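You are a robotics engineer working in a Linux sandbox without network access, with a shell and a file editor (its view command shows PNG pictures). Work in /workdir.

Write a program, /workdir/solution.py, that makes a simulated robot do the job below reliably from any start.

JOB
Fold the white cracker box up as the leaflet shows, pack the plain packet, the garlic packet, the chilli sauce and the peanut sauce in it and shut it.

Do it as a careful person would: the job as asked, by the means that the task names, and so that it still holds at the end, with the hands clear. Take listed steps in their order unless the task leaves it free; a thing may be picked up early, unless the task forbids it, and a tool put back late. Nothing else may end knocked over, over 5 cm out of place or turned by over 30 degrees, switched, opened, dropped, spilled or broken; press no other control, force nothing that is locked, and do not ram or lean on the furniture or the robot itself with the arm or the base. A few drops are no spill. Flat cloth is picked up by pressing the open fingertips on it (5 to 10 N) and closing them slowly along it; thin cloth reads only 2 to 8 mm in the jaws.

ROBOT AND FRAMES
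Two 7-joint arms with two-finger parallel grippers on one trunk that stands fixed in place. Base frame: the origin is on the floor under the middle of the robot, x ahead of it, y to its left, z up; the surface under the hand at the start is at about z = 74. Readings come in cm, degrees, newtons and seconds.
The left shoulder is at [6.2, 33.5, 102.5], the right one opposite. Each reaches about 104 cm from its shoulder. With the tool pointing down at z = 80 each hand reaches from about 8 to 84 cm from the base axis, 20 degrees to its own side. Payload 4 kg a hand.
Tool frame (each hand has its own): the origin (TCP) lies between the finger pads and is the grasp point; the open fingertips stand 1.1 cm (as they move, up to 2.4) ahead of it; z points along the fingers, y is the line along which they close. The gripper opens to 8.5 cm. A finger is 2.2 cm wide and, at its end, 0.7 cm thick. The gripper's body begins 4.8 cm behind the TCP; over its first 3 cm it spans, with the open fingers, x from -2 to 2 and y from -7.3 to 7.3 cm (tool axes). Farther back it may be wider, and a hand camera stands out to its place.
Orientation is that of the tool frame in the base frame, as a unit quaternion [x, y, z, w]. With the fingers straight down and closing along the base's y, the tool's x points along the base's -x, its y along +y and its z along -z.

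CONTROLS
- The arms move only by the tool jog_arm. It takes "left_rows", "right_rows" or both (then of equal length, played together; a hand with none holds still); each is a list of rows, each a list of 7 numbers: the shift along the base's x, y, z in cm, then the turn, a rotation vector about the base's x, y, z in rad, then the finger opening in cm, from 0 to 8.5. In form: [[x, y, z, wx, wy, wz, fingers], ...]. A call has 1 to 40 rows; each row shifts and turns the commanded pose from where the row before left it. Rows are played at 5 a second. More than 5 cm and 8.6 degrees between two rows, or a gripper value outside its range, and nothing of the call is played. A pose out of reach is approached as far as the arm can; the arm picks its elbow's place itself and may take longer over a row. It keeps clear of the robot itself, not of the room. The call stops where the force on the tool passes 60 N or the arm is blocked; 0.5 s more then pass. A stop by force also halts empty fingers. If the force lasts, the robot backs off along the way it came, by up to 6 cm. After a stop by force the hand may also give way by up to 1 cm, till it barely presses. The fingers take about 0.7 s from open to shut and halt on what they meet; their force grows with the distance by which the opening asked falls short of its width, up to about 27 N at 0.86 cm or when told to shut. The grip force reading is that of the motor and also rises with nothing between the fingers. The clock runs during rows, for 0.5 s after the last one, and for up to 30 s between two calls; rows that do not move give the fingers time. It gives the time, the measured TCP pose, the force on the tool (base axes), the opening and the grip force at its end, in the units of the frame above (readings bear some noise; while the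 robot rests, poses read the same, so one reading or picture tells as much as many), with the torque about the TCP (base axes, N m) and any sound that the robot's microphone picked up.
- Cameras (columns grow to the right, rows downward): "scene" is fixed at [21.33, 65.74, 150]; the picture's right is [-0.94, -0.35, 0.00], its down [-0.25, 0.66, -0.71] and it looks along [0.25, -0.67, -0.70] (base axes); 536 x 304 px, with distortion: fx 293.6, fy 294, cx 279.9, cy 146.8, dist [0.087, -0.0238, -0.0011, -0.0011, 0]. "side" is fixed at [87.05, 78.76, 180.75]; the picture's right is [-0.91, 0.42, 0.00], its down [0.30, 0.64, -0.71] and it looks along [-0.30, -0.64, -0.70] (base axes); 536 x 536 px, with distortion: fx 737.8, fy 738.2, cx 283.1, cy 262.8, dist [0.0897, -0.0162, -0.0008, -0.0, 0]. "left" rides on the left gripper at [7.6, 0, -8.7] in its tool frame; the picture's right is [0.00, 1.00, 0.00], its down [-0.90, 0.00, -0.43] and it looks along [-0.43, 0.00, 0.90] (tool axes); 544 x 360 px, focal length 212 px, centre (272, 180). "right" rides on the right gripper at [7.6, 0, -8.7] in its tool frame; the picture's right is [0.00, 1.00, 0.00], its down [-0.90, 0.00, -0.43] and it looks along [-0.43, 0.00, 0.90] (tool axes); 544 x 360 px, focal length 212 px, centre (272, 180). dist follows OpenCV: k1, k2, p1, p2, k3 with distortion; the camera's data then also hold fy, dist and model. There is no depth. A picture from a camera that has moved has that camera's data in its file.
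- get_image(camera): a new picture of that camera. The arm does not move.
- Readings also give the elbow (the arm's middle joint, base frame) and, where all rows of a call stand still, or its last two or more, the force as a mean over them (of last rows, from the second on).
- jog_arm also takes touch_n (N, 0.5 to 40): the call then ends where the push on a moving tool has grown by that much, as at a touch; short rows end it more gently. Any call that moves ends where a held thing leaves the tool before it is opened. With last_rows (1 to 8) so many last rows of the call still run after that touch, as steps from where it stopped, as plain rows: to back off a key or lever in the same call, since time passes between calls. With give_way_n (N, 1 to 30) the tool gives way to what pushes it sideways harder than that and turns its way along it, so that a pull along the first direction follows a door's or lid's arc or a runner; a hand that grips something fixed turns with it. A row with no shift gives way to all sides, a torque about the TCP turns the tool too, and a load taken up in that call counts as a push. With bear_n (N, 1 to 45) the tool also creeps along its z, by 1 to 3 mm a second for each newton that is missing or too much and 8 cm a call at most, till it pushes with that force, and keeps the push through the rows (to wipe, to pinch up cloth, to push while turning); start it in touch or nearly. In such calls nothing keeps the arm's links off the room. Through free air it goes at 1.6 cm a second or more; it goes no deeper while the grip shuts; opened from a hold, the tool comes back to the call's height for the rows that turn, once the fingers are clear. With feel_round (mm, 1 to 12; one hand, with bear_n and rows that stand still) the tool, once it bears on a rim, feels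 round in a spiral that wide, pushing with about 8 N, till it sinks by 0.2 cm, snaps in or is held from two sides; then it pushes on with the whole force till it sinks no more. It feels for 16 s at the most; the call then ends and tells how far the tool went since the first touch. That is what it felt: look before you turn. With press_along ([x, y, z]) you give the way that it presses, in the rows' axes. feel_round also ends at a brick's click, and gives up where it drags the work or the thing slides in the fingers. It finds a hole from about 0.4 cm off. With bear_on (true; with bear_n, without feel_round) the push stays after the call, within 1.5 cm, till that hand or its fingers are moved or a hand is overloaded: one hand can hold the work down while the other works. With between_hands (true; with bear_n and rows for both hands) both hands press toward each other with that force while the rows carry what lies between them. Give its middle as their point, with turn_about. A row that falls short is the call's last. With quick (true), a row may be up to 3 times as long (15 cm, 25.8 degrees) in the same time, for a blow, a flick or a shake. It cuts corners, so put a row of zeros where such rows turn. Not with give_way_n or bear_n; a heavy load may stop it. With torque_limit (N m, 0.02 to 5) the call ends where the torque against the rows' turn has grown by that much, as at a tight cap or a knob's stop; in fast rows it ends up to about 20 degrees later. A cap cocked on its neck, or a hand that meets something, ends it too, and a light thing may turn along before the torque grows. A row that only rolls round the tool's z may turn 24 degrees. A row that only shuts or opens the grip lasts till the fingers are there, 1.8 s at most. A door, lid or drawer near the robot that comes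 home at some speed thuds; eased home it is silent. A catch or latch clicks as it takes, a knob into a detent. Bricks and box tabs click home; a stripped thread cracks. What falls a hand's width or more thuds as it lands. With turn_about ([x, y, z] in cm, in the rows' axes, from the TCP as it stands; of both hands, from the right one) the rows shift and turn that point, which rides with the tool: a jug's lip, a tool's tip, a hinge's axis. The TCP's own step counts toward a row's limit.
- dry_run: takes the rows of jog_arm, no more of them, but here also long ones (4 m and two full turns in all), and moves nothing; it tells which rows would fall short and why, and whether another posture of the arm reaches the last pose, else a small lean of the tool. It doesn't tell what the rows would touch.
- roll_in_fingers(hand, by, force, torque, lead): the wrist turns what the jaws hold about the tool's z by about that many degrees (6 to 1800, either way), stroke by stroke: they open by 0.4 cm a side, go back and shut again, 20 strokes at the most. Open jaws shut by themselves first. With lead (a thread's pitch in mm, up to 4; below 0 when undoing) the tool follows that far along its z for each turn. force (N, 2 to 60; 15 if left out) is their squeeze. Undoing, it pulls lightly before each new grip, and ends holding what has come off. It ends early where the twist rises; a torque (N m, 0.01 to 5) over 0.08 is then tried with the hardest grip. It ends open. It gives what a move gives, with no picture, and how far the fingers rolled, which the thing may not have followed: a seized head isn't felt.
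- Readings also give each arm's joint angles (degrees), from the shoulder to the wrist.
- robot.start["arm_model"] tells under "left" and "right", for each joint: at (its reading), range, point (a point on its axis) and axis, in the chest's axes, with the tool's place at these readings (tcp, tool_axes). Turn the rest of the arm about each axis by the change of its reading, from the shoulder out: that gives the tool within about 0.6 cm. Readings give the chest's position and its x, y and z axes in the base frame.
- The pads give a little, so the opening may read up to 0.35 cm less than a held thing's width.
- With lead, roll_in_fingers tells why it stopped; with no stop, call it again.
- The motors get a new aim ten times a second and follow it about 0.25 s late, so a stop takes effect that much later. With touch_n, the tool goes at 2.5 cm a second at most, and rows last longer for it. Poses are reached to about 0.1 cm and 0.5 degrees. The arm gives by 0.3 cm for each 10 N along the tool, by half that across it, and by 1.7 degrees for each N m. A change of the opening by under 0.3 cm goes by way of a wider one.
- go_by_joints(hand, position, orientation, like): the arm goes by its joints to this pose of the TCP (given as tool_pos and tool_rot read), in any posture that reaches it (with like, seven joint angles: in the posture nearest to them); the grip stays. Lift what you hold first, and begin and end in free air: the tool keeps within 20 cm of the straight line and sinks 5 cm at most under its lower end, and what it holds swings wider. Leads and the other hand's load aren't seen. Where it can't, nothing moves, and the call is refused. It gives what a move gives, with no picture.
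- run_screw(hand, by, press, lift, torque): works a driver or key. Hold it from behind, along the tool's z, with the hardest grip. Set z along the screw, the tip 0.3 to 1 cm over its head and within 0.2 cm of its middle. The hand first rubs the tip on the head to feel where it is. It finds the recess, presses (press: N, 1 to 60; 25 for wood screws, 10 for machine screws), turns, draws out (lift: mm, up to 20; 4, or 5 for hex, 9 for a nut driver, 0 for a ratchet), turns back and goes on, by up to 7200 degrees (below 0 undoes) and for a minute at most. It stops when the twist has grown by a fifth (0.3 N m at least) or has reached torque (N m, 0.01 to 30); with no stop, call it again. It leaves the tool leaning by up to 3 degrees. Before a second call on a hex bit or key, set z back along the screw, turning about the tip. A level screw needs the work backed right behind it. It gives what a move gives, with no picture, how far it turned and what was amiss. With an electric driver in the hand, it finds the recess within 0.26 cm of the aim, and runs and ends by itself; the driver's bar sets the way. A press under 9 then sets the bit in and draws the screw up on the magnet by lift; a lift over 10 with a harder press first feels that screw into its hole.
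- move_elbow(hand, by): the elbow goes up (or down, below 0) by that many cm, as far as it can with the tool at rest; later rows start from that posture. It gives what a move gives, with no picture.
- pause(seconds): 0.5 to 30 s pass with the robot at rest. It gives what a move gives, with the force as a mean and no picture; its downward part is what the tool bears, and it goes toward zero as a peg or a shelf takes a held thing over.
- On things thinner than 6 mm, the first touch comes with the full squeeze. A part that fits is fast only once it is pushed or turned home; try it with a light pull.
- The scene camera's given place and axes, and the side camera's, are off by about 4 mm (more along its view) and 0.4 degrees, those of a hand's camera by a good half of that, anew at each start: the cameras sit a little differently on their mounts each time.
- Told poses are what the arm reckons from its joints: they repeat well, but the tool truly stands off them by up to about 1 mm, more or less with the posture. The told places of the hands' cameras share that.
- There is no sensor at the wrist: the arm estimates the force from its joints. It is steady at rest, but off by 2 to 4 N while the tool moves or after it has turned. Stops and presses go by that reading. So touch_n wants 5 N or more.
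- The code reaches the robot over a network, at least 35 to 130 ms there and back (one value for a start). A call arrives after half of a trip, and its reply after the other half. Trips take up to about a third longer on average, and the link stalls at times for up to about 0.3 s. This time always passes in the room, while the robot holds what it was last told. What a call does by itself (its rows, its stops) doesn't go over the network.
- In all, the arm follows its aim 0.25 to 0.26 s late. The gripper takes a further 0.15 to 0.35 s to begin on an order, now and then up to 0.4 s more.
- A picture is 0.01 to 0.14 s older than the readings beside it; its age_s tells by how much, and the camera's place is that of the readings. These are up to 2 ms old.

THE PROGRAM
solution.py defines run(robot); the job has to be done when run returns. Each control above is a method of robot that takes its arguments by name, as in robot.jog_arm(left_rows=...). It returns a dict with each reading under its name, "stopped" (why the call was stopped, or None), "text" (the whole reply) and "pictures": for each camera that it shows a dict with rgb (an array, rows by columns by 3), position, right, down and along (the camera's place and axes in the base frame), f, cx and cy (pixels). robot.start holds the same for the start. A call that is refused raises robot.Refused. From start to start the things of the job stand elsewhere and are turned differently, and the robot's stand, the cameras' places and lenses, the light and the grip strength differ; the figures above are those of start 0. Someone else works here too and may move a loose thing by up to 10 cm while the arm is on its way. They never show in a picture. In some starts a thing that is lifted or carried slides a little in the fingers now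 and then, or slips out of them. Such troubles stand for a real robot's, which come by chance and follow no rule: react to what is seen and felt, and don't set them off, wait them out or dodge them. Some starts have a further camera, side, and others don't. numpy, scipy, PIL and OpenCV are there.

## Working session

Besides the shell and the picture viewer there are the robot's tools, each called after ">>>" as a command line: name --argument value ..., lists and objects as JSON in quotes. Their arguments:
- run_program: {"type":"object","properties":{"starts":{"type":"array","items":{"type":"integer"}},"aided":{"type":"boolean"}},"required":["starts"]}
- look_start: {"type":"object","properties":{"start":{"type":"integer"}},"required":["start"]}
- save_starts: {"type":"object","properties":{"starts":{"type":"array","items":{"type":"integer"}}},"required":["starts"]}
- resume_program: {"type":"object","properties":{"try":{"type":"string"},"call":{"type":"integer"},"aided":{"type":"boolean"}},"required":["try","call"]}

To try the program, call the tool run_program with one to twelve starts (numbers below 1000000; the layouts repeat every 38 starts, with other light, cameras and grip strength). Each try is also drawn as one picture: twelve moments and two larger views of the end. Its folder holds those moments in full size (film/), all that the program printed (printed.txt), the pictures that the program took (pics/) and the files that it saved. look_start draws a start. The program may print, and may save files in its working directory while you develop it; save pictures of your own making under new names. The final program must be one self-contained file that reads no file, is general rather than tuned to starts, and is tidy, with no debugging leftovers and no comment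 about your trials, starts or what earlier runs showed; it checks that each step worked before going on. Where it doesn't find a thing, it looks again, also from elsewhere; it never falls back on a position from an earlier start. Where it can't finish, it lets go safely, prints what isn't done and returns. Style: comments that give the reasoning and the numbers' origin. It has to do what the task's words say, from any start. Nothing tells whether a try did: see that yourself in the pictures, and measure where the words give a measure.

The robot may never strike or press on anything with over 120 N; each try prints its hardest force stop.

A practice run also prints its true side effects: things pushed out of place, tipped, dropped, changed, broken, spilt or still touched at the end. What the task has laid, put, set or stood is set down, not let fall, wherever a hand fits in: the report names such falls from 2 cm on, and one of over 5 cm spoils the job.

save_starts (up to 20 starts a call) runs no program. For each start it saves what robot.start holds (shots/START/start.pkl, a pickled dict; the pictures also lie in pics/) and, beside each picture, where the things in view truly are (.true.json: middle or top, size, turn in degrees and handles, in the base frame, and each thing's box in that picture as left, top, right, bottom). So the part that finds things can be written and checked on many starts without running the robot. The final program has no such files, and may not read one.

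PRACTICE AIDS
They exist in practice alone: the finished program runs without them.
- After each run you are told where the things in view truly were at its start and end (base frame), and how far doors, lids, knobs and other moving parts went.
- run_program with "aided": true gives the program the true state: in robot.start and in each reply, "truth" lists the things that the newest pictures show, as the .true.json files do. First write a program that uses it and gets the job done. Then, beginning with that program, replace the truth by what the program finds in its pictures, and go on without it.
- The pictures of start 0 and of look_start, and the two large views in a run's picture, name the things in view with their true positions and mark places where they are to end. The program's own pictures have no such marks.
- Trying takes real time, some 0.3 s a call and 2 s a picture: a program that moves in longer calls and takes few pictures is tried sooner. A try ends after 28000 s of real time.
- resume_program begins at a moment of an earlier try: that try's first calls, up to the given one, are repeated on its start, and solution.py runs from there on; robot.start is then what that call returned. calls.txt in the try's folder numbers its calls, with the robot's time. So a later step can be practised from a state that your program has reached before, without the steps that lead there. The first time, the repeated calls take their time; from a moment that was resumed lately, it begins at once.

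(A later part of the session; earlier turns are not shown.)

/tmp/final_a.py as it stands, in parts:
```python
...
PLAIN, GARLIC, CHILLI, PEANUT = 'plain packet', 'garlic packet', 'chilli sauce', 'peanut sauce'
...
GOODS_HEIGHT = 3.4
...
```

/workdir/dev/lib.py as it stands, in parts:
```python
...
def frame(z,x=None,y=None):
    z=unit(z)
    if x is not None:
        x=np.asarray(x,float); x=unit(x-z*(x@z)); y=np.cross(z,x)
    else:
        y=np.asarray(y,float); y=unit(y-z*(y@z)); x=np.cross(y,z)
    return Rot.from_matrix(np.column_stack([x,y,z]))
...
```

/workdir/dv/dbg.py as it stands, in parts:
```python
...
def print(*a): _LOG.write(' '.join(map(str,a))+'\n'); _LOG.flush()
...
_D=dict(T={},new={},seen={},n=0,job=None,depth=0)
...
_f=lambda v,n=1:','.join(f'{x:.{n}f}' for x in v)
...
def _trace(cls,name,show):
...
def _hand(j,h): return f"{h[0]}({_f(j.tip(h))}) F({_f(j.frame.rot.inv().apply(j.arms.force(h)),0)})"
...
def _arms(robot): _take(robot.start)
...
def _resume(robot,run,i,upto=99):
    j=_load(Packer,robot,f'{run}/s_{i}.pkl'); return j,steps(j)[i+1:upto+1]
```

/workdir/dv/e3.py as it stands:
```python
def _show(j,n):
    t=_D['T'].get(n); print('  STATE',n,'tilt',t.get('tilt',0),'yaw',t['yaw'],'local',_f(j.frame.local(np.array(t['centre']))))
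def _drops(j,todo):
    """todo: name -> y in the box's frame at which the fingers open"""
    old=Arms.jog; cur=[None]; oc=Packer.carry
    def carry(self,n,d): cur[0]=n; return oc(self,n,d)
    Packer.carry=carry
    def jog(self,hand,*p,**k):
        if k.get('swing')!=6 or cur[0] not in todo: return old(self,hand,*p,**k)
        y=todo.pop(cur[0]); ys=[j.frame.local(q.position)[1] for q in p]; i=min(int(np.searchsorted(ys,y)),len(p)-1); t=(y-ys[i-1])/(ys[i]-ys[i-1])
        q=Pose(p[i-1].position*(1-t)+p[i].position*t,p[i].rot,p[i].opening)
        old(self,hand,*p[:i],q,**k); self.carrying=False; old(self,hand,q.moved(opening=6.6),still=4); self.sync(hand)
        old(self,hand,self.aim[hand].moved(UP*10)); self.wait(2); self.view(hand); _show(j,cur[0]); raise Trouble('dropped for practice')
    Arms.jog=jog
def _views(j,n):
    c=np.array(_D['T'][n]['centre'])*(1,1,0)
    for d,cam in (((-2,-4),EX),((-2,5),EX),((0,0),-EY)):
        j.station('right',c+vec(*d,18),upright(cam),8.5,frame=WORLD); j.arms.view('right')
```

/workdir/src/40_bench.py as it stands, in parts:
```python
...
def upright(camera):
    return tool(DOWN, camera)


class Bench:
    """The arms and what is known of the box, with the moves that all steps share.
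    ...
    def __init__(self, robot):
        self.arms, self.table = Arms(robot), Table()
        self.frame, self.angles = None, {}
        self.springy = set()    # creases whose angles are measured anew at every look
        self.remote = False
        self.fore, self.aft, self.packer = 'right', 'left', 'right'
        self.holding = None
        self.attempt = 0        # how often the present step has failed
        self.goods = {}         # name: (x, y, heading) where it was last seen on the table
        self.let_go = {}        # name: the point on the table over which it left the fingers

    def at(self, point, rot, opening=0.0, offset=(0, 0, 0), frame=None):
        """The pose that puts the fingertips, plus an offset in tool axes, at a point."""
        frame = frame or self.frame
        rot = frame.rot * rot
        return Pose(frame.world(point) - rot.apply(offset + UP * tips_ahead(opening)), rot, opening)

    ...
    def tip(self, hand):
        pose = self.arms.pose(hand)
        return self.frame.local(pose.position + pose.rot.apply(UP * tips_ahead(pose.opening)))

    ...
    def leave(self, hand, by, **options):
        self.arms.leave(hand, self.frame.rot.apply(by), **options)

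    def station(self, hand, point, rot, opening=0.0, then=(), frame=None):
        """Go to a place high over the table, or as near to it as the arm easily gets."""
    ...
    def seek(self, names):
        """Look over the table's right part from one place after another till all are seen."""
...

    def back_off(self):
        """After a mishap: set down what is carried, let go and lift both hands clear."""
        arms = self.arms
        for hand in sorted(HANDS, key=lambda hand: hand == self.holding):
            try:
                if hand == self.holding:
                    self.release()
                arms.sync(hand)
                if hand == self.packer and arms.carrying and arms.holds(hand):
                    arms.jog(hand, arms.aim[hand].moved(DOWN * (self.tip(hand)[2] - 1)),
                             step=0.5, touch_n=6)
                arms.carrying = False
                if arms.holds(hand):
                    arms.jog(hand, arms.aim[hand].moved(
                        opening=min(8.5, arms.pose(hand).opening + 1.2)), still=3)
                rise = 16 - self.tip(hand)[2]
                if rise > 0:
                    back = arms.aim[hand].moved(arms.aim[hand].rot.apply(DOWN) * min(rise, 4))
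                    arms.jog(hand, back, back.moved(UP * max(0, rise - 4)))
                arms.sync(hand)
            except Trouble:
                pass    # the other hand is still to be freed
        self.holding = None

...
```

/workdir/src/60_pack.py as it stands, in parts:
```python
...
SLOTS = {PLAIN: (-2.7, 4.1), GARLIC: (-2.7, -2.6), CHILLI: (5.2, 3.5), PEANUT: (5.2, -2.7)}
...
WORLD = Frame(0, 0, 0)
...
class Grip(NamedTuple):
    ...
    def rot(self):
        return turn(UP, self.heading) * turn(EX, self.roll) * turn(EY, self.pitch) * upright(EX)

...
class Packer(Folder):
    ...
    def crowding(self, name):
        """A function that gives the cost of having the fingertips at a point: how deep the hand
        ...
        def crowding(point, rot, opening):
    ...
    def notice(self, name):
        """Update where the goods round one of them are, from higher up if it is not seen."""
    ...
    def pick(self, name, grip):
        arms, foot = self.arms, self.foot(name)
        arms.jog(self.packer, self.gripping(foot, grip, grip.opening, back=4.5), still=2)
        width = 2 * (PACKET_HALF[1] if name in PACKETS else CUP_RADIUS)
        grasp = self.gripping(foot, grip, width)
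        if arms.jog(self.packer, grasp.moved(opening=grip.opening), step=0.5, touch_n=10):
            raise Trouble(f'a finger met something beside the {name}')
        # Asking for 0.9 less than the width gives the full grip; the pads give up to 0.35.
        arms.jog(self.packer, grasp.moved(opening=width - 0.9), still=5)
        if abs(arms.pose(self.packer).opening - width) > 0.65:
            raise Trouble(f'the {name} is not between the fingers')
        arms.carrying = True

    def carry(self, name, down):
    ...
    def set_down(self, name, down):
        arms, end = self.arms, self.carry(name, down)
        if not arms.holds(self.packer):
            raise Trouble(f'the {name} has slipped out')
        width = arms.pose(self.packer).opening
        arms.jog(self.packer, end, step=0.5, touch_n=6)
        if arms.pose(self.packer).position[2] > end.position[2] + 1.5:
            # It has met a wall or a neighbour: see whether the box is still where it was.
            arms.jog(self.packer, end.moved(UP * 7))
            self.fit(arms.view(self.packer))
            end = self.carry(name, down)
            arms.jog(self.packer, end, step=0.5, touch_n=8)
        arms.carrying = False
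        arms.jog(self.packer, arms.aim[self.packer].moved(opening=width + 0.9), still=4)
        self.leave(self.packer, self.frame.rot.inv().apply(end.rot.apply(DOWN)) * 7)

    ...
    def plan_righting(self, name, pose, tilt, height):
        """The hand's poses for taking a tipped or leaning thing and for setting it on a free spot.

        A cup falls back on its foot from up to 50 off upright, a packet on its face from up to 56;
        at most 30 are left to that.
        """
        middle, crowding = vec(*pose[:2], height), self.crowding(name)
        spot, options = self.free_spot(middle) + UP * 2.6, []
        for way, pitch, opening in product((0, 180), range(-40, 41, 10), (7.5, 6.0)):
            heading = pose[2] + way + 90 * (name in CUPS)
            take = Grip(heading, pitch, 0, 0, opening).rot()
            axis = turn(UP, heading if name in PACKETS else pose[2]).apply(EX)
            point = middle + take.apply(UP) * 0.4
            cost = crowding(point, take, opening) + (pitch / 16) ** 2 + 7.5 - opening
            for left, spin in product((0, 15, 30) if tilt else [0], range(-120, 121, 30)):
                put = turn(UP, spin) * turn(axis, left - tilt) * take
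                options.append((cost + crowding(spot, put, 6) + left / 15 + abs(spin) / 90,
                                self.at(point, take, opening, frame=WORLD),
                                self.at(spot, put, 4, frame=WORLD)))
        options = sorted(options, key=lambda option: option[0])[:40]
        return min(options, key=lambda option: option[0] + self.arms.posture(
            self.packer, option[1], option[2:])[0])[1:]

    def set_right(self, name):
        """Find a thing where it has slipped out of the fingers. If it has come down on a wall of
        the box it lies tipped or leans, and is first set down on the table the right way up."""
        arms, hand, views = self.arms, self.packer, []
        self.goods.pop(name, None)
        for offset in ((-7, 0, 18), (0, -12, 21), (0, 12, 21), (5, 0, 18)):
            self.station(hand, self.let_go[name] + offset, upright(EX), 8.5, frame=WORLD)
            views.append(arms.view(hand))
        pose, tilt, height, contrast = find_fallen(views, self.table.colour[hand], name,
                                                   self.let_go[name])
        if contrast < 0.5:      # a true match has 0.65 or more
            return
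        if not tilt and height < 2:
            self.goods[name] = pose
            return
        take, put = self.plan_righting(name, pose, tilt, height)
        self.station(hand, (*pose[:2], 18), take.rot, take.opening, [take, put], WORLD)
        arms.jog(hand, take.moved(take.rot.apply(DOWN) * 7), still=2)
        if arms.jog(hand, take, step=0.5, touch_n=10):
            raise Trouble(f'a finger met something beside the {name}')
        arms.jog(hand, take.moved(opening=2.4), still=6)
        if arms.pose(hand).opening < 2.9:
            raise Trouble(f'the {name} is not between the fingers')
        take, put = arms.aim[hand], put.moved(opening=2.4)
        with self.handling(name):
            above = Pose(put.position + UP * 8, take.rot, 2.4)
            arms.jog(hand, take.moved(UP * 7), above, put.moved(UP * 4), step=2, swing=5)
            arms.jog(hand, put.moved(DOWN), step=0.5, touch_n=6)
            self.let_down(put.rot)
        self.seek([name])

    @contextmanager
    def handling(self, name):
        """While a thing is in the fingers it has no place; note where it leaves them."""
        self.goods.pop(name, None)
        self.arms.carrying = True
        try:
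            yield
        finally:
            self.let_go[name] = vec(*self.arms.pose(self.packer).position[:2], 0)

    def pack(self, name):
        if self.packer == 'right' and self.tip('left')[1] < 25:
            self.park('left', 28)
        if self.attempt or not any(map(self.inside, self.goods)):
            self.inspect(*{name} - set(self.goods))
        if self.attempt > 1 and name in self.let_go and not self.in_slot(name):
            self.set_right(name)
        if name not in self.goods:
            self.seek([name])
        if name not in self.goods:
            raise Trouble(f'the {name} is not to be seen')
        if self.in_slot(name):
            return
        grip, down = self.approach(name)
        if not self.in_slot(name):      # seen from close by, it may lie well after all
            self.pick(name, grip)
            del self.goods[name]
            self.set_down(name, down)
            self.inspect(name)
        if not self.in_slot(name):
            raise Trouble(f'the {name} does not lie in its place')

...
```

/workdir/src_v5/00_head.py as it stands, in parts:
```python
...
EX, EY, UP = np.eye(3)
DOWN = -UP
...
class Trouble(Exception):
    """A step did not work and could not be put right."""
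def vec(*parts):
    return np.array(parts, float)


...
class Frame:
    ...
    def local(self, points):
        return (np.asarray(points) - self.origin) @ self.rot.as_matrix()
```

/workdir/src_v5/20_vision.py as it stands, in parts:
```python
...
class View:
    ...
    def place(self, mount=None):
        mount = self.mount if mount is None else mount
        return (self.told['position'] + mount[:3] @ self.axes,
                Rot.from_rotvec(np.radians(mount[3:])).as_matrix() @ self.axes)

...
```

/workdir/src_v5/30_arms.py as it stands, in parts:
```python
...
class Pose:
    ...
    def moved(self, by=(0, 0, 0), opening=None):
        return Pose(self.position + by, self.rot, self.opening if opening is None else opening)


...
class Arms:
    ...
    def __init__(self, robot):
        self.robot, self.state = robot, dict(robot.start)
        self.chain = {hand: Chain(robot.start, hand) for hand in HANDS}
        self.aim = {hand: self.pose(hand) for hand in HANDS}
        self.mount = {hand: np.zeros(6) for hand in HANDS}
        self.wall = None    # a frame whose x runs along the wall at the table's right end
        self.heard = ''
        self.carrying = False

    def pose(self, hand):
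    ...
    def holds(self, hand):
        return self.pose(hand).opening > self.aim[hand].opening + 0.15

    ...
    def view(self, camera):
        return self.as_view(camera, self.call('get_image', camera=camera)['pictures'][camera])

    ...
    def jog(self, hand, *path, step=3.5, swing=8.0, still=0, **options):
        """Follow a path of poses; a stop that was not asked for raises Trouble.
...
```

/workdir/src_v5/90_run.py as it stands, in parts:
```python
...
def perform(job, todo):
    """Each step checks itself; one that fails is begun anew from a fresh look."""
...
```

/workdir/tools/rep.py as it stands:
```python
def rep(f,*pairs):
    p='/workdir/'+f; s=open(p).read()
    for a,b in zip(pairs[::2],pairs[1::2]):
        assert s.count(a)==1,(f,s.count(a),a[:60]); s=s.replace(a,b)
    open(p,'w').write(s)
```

```bash
cd /workdir; cat > /tmp/p2.py <<'EOF'
import sys; sys.path.insert(0,'tools')
from rep import rep
rep('src/30_arms.py',"        self.carrying = False\n","        self.carrying = None    # the name of the thing in the fingers\n")
rep('src/40_bench.py',
"self.let_go = {}        # name: the point on the table over which it left the fingers",
"self.left_at = {}       # name: the point on the table over which it left the fingers",
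'''    def back_off(self):
''','''    def let_go(self):
        """Open the fingers just clear of what they carry, draw them off it and note the place."""
        arms, pose = self.arms, self.arms.pose(self.packer)
        self.left_at[arms.carrying], arms.carrying = vec(*pose.position[:2], 0), None
        arms.jog(self.packer, arms.aim[self.packer].moved(opening=pose.opening + 0.9), still=4)
        arms.leave(self.packer, pose.rot.apply(DOWN) * 7)

    def back_off(self):
''',
'''                if hand == self.packer and arms.carrying and arms.holds(hand):
                    arms.jog(hand, arms.aim[hand].moved(DOWN * (self.tip(hand)[2] - 1)),
                             step=0.5, touch_n=6)
                arms.carrying = False
                if arms.holds(hand):
''','''                if hand == self.packer and arms.carrying:
                    if arms.holds(hand):
                        arms.jog(hand, arms.aim[hand].moved(DOWN * (self.tip(hand)[2] - 1)),
                                 step=0.5, touch_n=6)
                    self.let_go()
                elif arms.holds(hand):
''')
rep('src/60_pack.py',
'''            raise Trouble(f'the {name} is not between the fingers')
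        arms.carrying = True
''','''            raise Trouble(f'the {name} is not between the fingers')
        arms.carrying = name
''',
"        width = arms.pose(self.packer).opening\n","",
'''        arms.carrying = False
        arms.jog(self.packer, arms.aim[self.packer].moved(opening=width + 0.9), still=4)
        self.leave(self.packer, self.frame.rot.inv().apply(end.rot.apply(DOWN)) * 7)
''','''        self.let_go()
''',
'''        arms, hand, views = self.arms, self.packer, []
        self.goods.pop(name, None)
        for offset in ((-7, 0, 18), (0, -12, 21), (0, 12, 21), (5, 0, 18)):
            self.station(hand, self.let_go[name] + offset, upright(EX), 8.5, frame=WORLD)
            views.append(arms.view(hand))
        pose, tilt, height, contrast = find_fallen(views, self.table.colour[hand], name,
                                                   self.let_go[name])
''','''        arms, hand, place, views = self.arms, self.packer, self.left_at[name], []
        self.goods.pop(name, None)
        for offset in ((-7, 0, 18), (0, -12, 21), (0, 12, 21), (5, 0, 18)):
            self.station(hand, place + offset, upright(EX), 8.5, frame=WORLD)
            views.append(arms.view(hand))
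        pose, tilt, height, contrast = find_fallen(views, self.table.colour[hand], name, place)
''',
'''        arms.jog(hand, take.moved(opening=2.4), still=6)
        if arms.pose(hand).opening < 2.9:
            raise Trouble(f'the {name} is not between the fingers')
        take, put = arms.aim[hand], put.moved(opening=2.4)
        with self.handling(name):
            above = Pose(put.position + UP * 8, take.rot, 2.4)
            arms.jog(hand, take.moved(UP * 7), above, put.moved(UP * 4), step=2, swing=5)
            arms.jog(hand, put.moved(DOWN), step=0.5, touch_n=6)
            self.let_down(put.rot)
        self.seek([name])

    @contextmanager
    def handling(self, name):
        """While a thing is in the fingers it has no place; note where it leaves them."""
        self.goods.pop(name, None)
        self.arms.carrying = True
        try:
            yield
        finally:
            self.let_go[name] = vec(*self.arms.pose(self.packer).position[:2], 0)
''','''        take = take.moved(opening=put.opening)
        arms.jog(hand, take, still=6)
        if not arms.holds(hand):
            raise Trouble(f'the {name} is not between the fingers')
        arms.carrying = name
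        arms.jog(hand, take.moved(UP * 7), Pose(put.position + UP * 7, take.rot, put.opening),
                 put.moved(UP * 4), step=2, swing=5)
        arms.jog(hand, put.moved(DOWN), step=0.5, touch_n=6)
        self.let_go()
        self.goods[name] = self.left_at[name]
        self.station(hand, self.left_at[name] + UP * 17, upright(EX), 8.5, frame=WORLD)
        self.notice(name)
''',
"name in self.let_go and","name in self.left_at and",
"self.at(spot, put, 4, frame=WORLD)))","self.at(spot, put, GOODS_HEIGHT - 0.9, frame=WORLD)))")
EOF
python3 /tmp/p2.py
cat > dv/e5.py <<'EOF'
_ff=find_fallen
def find_fallen(v,w,n,a):
    r=_ff(v,w,n,a); t=_D['T'][n]
    print('  FALLEN',n,'tilt',r[1],'h',r[2],'head',r[0][2],'c %.2f'%r[3],'err',_f(r[0][:2]-t['centre'][:2]),'true',t.get('tilt',0),t['yaw'],'z %.1f'%(t['centre'][2]-74)); return r
_trace(Packer,'plan_righting',lambda j,r,*a:' | '.join(f"{_f(j.frame.local(p.position))} z({_f(p.rot.apply(UP),2)}) x({_f(p.rot.apply(EX),2)}) {p.opening}" for p in r))
_trace(Packer,'set_right',lambda j,r,n: _show(j,n) or n)
_lg=Bench.let_go
def _let(j):
    n=j.arms.carrying; print('  let go',n,_hand(j,j.packer),'g %.2f'%j.arms.pose(j.packer).opening); _lg(j)
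Bench.let_go=_let
EOF
cat > dv/e4.py <<'EOF'
def run(robot):
    _arms(robot); j,st=_resume(robot,'093_start1391',16,21)
    _drops(j,{CHILLI:-6.9,PEANUT:-8.9,GARLIC:-9.2})
    perform(j,st)
    for n in SLOTS: _show(j,n)
EOF
cat dv/zz.py; ./build e3.py e5.py e4.py; grep -n "== 1[6-9]\|== 2" runs/093_start1391/log.txt
```

```text
_run=run
def run(robot):
    import traceback
    try: _arms(robot); _run(robot)
    except Trouble as e: print('GAVE UP',str(e)[:100])
    except Exception: print('CRASH',traceback.format_exc()[-900:])
13:56 == 2 place_for_walls t=108 e(0.1,-0.0,0.1) 
81:273 == 16 raise_lid t=559 e(0.2,-0.0,0.4) 
91:293 == 17 pack t=607 e(0.2,-0.0,0.5) 
99:307 == 18 pack t=630 e(0.2,-0.1,0.6) 
107:321 == 19 pack t=656 e(0.2,-0.0,0.6) 
115:336 == 20 pack t=683 e(0.2,-0.0,0.5) 
116:336 == 21 check_goods t=683 e(0.2,-0.0,0.5) 
120:360 == 22 shut t=742 e(0.1,0.1,0.2) 
```

```bash
cd /workdir; python3 - <<'EOF'
import sys; sys.path.insert(0,'tools')
from rep import rep
rep('src/60_pack.py',"""            point = middle + take.apply(UP) * 0.4
            cost = crowding(point, take, opening)""","""            cost = crowding(middle, take, opening)""","self.at(point, take, opening, frame=WORLD)","self.at(middle, take, opening, frame=WORLD)")
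EOF
./build e3.py e5.py e4.py
```

```text
(no output)
```

>>> resume_program --try "093_start1391" --call 273 --aided true

```text
start 1391: the program ran to its end; ended at 706 s after 99 calls; force stops 0; side effects: garlic packet was let fall 4 cm into its place; picture: runs/098_start1391/film.png
truly, at the start (base frame, cm): white cracker box middle [43.7, 5.4, 74.1], turned -5.0 degrees; plain packet middle [28.8, -19.1, 75.7], turned 5.0 degrees; white cracker box inside top [43.7, 5.6, 74.3], turned -5.0 degrees; garlic packet middle [41.4, -31.0, 75.7], turned 9.0 degrees; chilli sauce middle [50.0, -20.5, 75.7], turned 101.0 degrees; peanut sauce middle [56.9, -33.3, 75.7], turned -54.0 degrees; white cracker box right side middle [55.7, 4.4, 74.1], turned to 0.0 degrees (shut 90.0, open 0.0); white cracker box front wall middle [42.8, -5.1, 74.1], turned to -0.0 degrees (shut 90.0, open 0.0); white cracker box back wall middle [44.5, 16.0, 74.1], turned to -0.0 degrees (shut 90.0, open 0.0); white cracker box wall top middle [42.6, -7.8, 74.1], turned to -0.0 degrees (shut 90.0, open 0.0); white cracker box left side middle [31.6, 6.4, 74.1], turned to 0.0 degrees (shut 90.0, open 0.0); white cracker box right front ear middle [54.8, -6.3, 74.1], turned to -0.0 degrees (shut 90.0, open 0.0); white cracker box right back ear middle [56.5, 14.9, 74.1], turned to 0.0 degrees (shut 90.0, open 0.0); white cracker box inner wall middle [42.4, -10.5, 74.1], turned to 0.0 degrees (shut 90.0, open 0.0); white cracker box left front ear middle [30.8, -4.3, 74.1], turned to -0.0 degrees (shut 90.0, open 0.0); white cracker box left back ear middle [32.5, 16.9, 74.1], turned to 0.0 degrees (shut 90.0, open 0.0)
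truly, at the end (base frame, cm): white cracker box middle [47.9, -5.5, 74.1], turned -1.0 degrees; plain packet middle [45.2, -1.3, 76.0], turned 0.0 degrees; white cracker box inside top [47.9, -5.4, 74.3], turned -1.0 degrees; garlic packet middle [44.7, -16.9, 76.5], turned 7.0 degrees; chilli sauce middle [50.0, -20.5, 75.7], turned 101.0 degrees; peanut sauce middle [56.9, -33.3, 75.7], turned -54.0 degrees; white cracker box lid flap middle [48.2, 20.1, 84.7], turned to 83.7 degrees (shut 90.0, open 0.0); white cracker box left lid wing middle [39.2, 13.4, 81.4], turned to 99.8 degrees (shut 90.0, open 0.0); white cracker box lid middle [48.1, 13.8, 79.6], turned to -1.4 degrees (shut 90.0, open 0.0); white cracker box right lid wing middle [57.0, 13.2, 81.4], turned to 100.8 degrees (shut 90.0, open 0.0); white cracker box left side middle [38.2, -5.4, 76.6], turned to 90.0 degrees (shut 90.0, open 0.0); white cracker box left back ear middle [41.0, 2.5, 76.5], turned to 87.9 degrees (shut 90.0, open 0.0); slotted post middle [28.5, 39.2, 82.0], turned -90.0 degrees; white cracker box back wall middle [48.0, 4.8, 75.2], turned to 26.7 degrees (shut 90.0, open 0.0); clear pane middle [44.2, 46.5, 81.4], turned -90.0 degrees; blue pane middle [48.7, 46.5, 81.4], turned -90.0 degrees
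truly, parts that move: white cracker box right side turns from 90 (shut) to 0 (open) degrees: 0 at the start, 0 to 90 on the way, 90 at the end; white cracker box front wall turns from 90 (shut) to 0 (open) degrees: -0 at the start, -0 to 89.4 on the way, 89.4 at the end; white cracker box back wall turns from 90 (shut) to 0 (open) degrees: -0 at the start, -0 to 26.7 on the way, 26.7 at the end; white cracker box wall top turns from 90 (shut) to 0 (open) degrees: -0 at the start, -0 to 92.6 on the way, 92.6 at the end; white cracker box left side turns from 90 (shut) to 0 (open) degrees: 0 at the start, 0 to 90 on the way, 90 at the end; white cracker box right front ear turns from 90 (shut) to 0 (open) degrees: -0 at the start, -0 to -0 on the way, -0 at the end; white cracker box right back ear turns from 90 (shut) to 0 (open) degrees: 0 at the start, 0 to 88.3 on the way, 88.3 at the end; white cracker box inner wall turns from 90 (shut) to 0 (open) degrees: 0 at the start, 0 to 86.6 on the way, 86.6 at the end
```

```bash
cd /workdir; cat runs/098_start1391/log.txt | cut -c1-220; cat runs/098_start1391/printed.txt | tail -5
```

```text
278 look r e(0.1,-0.0,0.6) 101/130  LS=90 RS=90 RBE=88 FW=89 WT=93 IW=87 LW=100 RW=101 FL=84
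278 plan_grip plain packet 4.8,10.0,0.0,0.0,7.0 way 0 
281 notice pl err(0.3,0.1,-0) true in box(-18.9,-13.9,1.7,6) LBE=88
283 notice pl err(0.2,0.1,-1) true in box(-18.9,-13.9,1.7,6) LFE=90
286 pick g=4.87 33N 
287 carry g=4.87 pl? BW=27
  TEXT 288 stopped in row 13 (right hand): the force on the tool changed by as much as was asked; the commanded pose now  0,2,-2 2,-1,3
  let go plain packet r(-2.6,4.2,1.8) F(3,-1,3) g 4.87
290 set_down e(0.1,-0.0,0.6) 
293 look r e(0.2,-0.0,0.5) 101/129  
293 == 17 pack t=607 e(0.2,-0.0,0.5) 
293 plan_grip garlic packet 9.0,0.0,0.0,0.0,7.0 way 0 
295 notice ga err(0.1,0.2,0) true in box(-6.1,-25.6,1.7,10) 
297 notice ga err(0.1,0.2,0) true in box(-6.1,-25.6,1.7,10) 
300 pick g=4.87 33N 
  STATE garlic packet tilt 90 yaw 7.0 local -3.3,-11.4,2.5
305 FAIL 18 e(0.2,-0.0,0.5) 
Could not pack the garlic packet: dropped for practice.
307 look r e(0.2,-0.1,0.6) 94/126  
309 look r e(0.3,-0.0,0.4) 65/107  
311 look r e(0.2,-0.1,0.7) 84/121  
322 FAIL 18 e(0.2,-0.1,0.8) 
Could not pack the garlic packet: the garlic packet is not to be seen.
325 look r e(0.2,-0.0,0.6) 94/128  
327 look r e(0.3,-0.1,0.4) 75/107  
329 look r e(0.2,-0.1,0.6) 80/121  
339 FAIL 18 e(0.2,-0.1,0.7) 
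Could not pack the garlic packet: the garlic packet is not to be seen.
341 look r e(0.2,-0.0,0.6) 96/126  
343 look r e(0.3,-0.0,0.4) 66/107  
345 look r e(0.2,-0.1,0.6) 71/121  
355 FAIL 18 e(0.2,-0.1,0.7) 
Could not pack the garlic packet: the garlic packet is not to be seen.
358 look r e(0.2,-0.0,0.5) 98/128  
360 look r e(0.2,-0.0,0.4) 70/108  
362 look r e(0.2,-0.1,0.6) 76/121  
372 FAIL 18 e(0.2,-0.1,0.7) 
Could not pack the garlic packet: the garlic packet is not to be seen.
Not done: pack the garlic packet; pack the chilli sauce; pack the peanut sauce; check the goods.
  STATE plain packet tilt 0 yaw 0.0 local -2.9,4.3,2.0
  STATE garlic packet tilt 90 yaw 7.0 local -3.4,-11.3,2.5
  STATE chilli sauce tilt 0 yaw 101.0 local 2.0,-14.8,1.7
  STATE peanut sauce tilt 0 yaw -54.0 local 8.9,-27.6,1.7
```

```bash
cd /workdir; sed -i 's/self.carrying=False; old(self,hand,q.moved(opening=6.6),still=4); self.sync(hand)/self.carrying=None; old(self,hand,q.moved(opening=6.6),still=4); self.sync(hand); self.carrying=cur[0]/' dv/e3.py; sed -i 's/old(self,hand,self.aim\[hand\].moved(UP\*10)); self.wait(2); self.view(hand)/self.wait(1); self.view(hand)/' dv/e3.py; ./build e3.py e5.py e4.py; grep -c "carrying=cur" dv/e3.py
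```

```text
1
```

>>> resume_program --try "093_start1391" --call 273 --aided true

```text
start 1391: the program ran to its end; ended at 759 s after 124 calls; force stops 0; side effects: none; picture: runs/099_start1391/film.png
truly, at the start (base frame, cm): white cracker box middle [43.7, 5.4, 74.1], turned -5.0 degrees; plain packet middle [28.8, -19.1, 75.7], turned 5.0 degrees; white cracker box inside top [43.7, 5.6, 74.3], turned -5.0 degrees; garlic packet middle [41.4, -31.0, 75.7], turned 9.0 degrees; chilli sauce middle [50.0, -20.5, 75.7], turned 101.0 degrees; peanut sauce middle [56.9, -33.3, 75.7], turned -54.0 degrees; white cracker box right side middle [55.7, 4.4, 74.1], turned to 0.0 degrees (shut 90.0, open 0.0); white cracker box front wall middle [42.8, -5.1, 74.1], turned to -0.0 degrees (shut 90.0, open 0.0); white cracker box back wall middle [44.5, 16.0, 74.1], turned to -0.0 degrees (shut 90.0, open 0.0); white cracker box wall top middle [42.6, -7.8, 74.1], turned to -0.0 degrees (shut 90.0, open 0.0); white cracker box left side middle [31.6, 6.4, 74.1], turned to 0.0 degrees (shut 90.0, open 0.0); white cracker box right front ear middle [54.8, -6.3, 74.1], turned to -0.0 degrees (shut 90.0, open 0.0); white cracker box right back ear middle [56.5, 14.9, 74.1], turned to 0.0 degrees (shut 90.0, open 0.0); white cracker box inner wall middle [42.4, -10.5, 74.1], turned to 0.0 degrees (shut 90.0, open 0.0); white cracker box left front ear middle [30.8, -4.3, 74.1], turned to -0.0 degrees (shut 90.0, open 0.0); white cracker box left back ear middle [32.5, 16.9, 74.1], turned to 0.0 degrees (shut 90.0, open 0.0)
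truly, at the end (base frame, cm): white cracker box middle [38.7, -16.1, 76.7], turned 14.0 degrees; plain packet middle [33.3, -12.0, 76.9], turned 18.0 degrees; white cracker box inside top [38.6, -15.9, 76.8], turned 14.0 degrees; garlic packet middle [36.1, -26.2, 76.5], turned 14.0 degrees; chilli sauce middle [50.8, -21.5, 75.7], turned 103.0 degrees; peanut sauce middle [56.9, -33.3, 75.7], turned -54.0 degrees; white cracker box wall top middle [40.1, -21.9, 83.8], turned to 80.7 degrees (shut 90.0, open 0.0); white cracker box front wall middle [40.4, -22.9, 81.5], turned to 89.5 degrees (shut 90.0, open 0.0); white cracker box inner wall middle [40.2, -22.2, 81.4], turned to 98.4 degrees (shut 90.0, open 0.0); white cracker box left side middle [29.1, -17.7, 79.0], turned to 90.0 degrees (shut 90.0, open 0.0); white cracker box right side middle [47.9, -13.0, 79.0], turned to 90.0 degrees (shut 90.0, open 0.0); white cracker box left back ear middle [29.9, -9.7, 76.5], turned to 87.2 degrees (shut 90.0, open 0.0); white cracker box right back ear middle [43.4, -6.4, 76.5], turned to 87.6 degrees (shut 90.0, open 0.0); white cracker box back wall middle [36.2, -6.3, 74.5], turned to 27.9 degrees (shut 90.0, open 0.0); white cracker box lid flap middle [32.0, 10.7, 79.0], turned to 83.6 degrees (shut 90.0, open 0.0); white cracker box right lid wing middle [42.4, 5.6, 77.8], turned to 100.6 degrees (shut 90.0, open 0.0)
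truly, parts that move: white cracker box right side turns from 90 (shut) to 0 (open) degrees: 0 at the start, 0 to 90.1 on the way, 90 at the end; white cracker box front wall turns from 90 (shut) to 0 (open) degrees: -0 at the start, -0 to 90.6 on the way, 89.5 at the end; white cracker box back wall turns from 90 (shut) to 0 (open) degrees: -0 at the start, -0 to 28.1 on the way, 27.9 at the end; white cracker box wall top turns from 90 (shut) to 0 (open) degrees: -0 at the start, -0 to 93.5 on the way, 80.7 at the end; white cracker box left side turns from 90 (shut) to 0 (open) degrees: 0 at the start, 0 to 90.1 on the way, 90 at the end; white cracker box right front ear turns from 90 (shut) to 0 (open) degrees: -0 at the start, -0 to -0 on the way, -0 at the end; white cracker box right back ear turns from 90 (shut) to 0 (open) degrees: 0 at the start, 0 to 88.3 on the way, 87.6 at the end; white cracker box inner wall turns from 90 (shut) to 0 (open) degrees: 0 at the start, 0 to 100.2 on the way, 98.4 at the end
```

```bash
cd /workdir; grep -v " look \| notice " runs/099_start1391/log.txt | cut -c1-200 | tail -n +8
```

```text
300 pick g=4.87 33N 
  STATE garlic packet tilt 90 yaw 9.0 local -3.7,-11.6,2.5
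304 FAIL 18 e(0.2,-0.0,0.5) 
Could not pack the garlic packet: dropped for practice.
  let go garlic packet r(-3.8,-9.2,8.3) F(1,-0,0) g 6.64
325 FAIL 18 e(0.2,-0.1,0.8) 
Could not pack the garlic packet: the garlic packet is not to be seen.
  FALLEN garlic packet tilt 90 h 2.65 head 9.0 c 0.78 err 0.1,0.4 true 90 9.0 z 2.5
340 plan_righting -3.6,-11.2,4.1 z(0.00,0.00,-1.00) x(0.99,0.16,0.00) 7.5 | -13.0,-17.2,3.8 z(0.55,-0.67,-0.50) x(0.78,0.63,-0.00) 2.5 
  TEXT 343 stopped in row 12 (right hand): the force on the tool changed by as much as was asked; the commanded pose now  1,3,0 -1,-0,0
343 FAIL 18 e(0.3,0.2,0.1) 
Could not pack the garlic packet: a finger met something beside the garlic packet.
  FALLEN garlic packet tilt 90 h 2.65 head 12.0 c 0.76 err 0.4,0.3 true 90 9.0 z 2.5
359 plan_righting -3.3,-10.9,4.1 z(0.00,0.00,-1.00) x(0.98,0.21,0.00) 7.5 | -12.1,-16.4,3.8 z(0.18,-0.85,-0.50) x(0.98,0.21,0.00) 2.5 
  TEXT 365 stopped in row 2 (right hand): the force on the tool changed by as much as was asked; the commanded pose now l 1,2,-1 2,0,4
  let go garlic packet r(-11.7,-17.7,7.3) F(2,0,4) g 5.80
  STATE garlic packet tilt 90 yaw 12.0 local -12.1,-19.1,2.5
371 set_right garlic packet 
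371 plan_grip garlic packet 14.8,10.0,0.0,0.0,7.0 way 0 
378 FAIL 18 e(9.7,8.4,-13.4) 
Could not pack the garlic packet: the garlic packet is not between the fingers.
  FALLEN garlic packet tilt 90 h 2.65 head 18.0 c 0.66 err 0.4,-0.1 true 90 14.0 z 2.5
393 plan_righting -4.0,-7.4,4.1 z(-0.17,-0.05,-0.98) x(0.94,0.30,-0.17) 7.5 | -2.7,-17.1,3.8 z(-0.70,-0.52,-0.49) x(0.63,-0.77,-0.09) 2.5 
  TEXT 396 stopped in row 13 (right hand): the force on the tool changed by as much as was asked; the commanded pose now  2,3,0 -1,-2,4
396 FAIL 18 e(0.4,-1.6,-1.7) 
Could not pack the garlic packet: a finger met something beside the garlic packet.
Not done: pack the garlic packet; pack the chilli sauce; pack the peanut sauce; check the goods.
  STATE plain packet tilt 18 yaw 18.0 local -4.4,6.8,2.9
  STATE garlic packet tilt 90 yaw 14.0 local -4.7,-7.6,2.5
  STATE chilli sauce tilt 0 yaw 103.0 local 10.6,-6.2,1.7
  STATE peanut sauce tilt 0 yaw -54.0 local 14.1,-19.0,1.7
```

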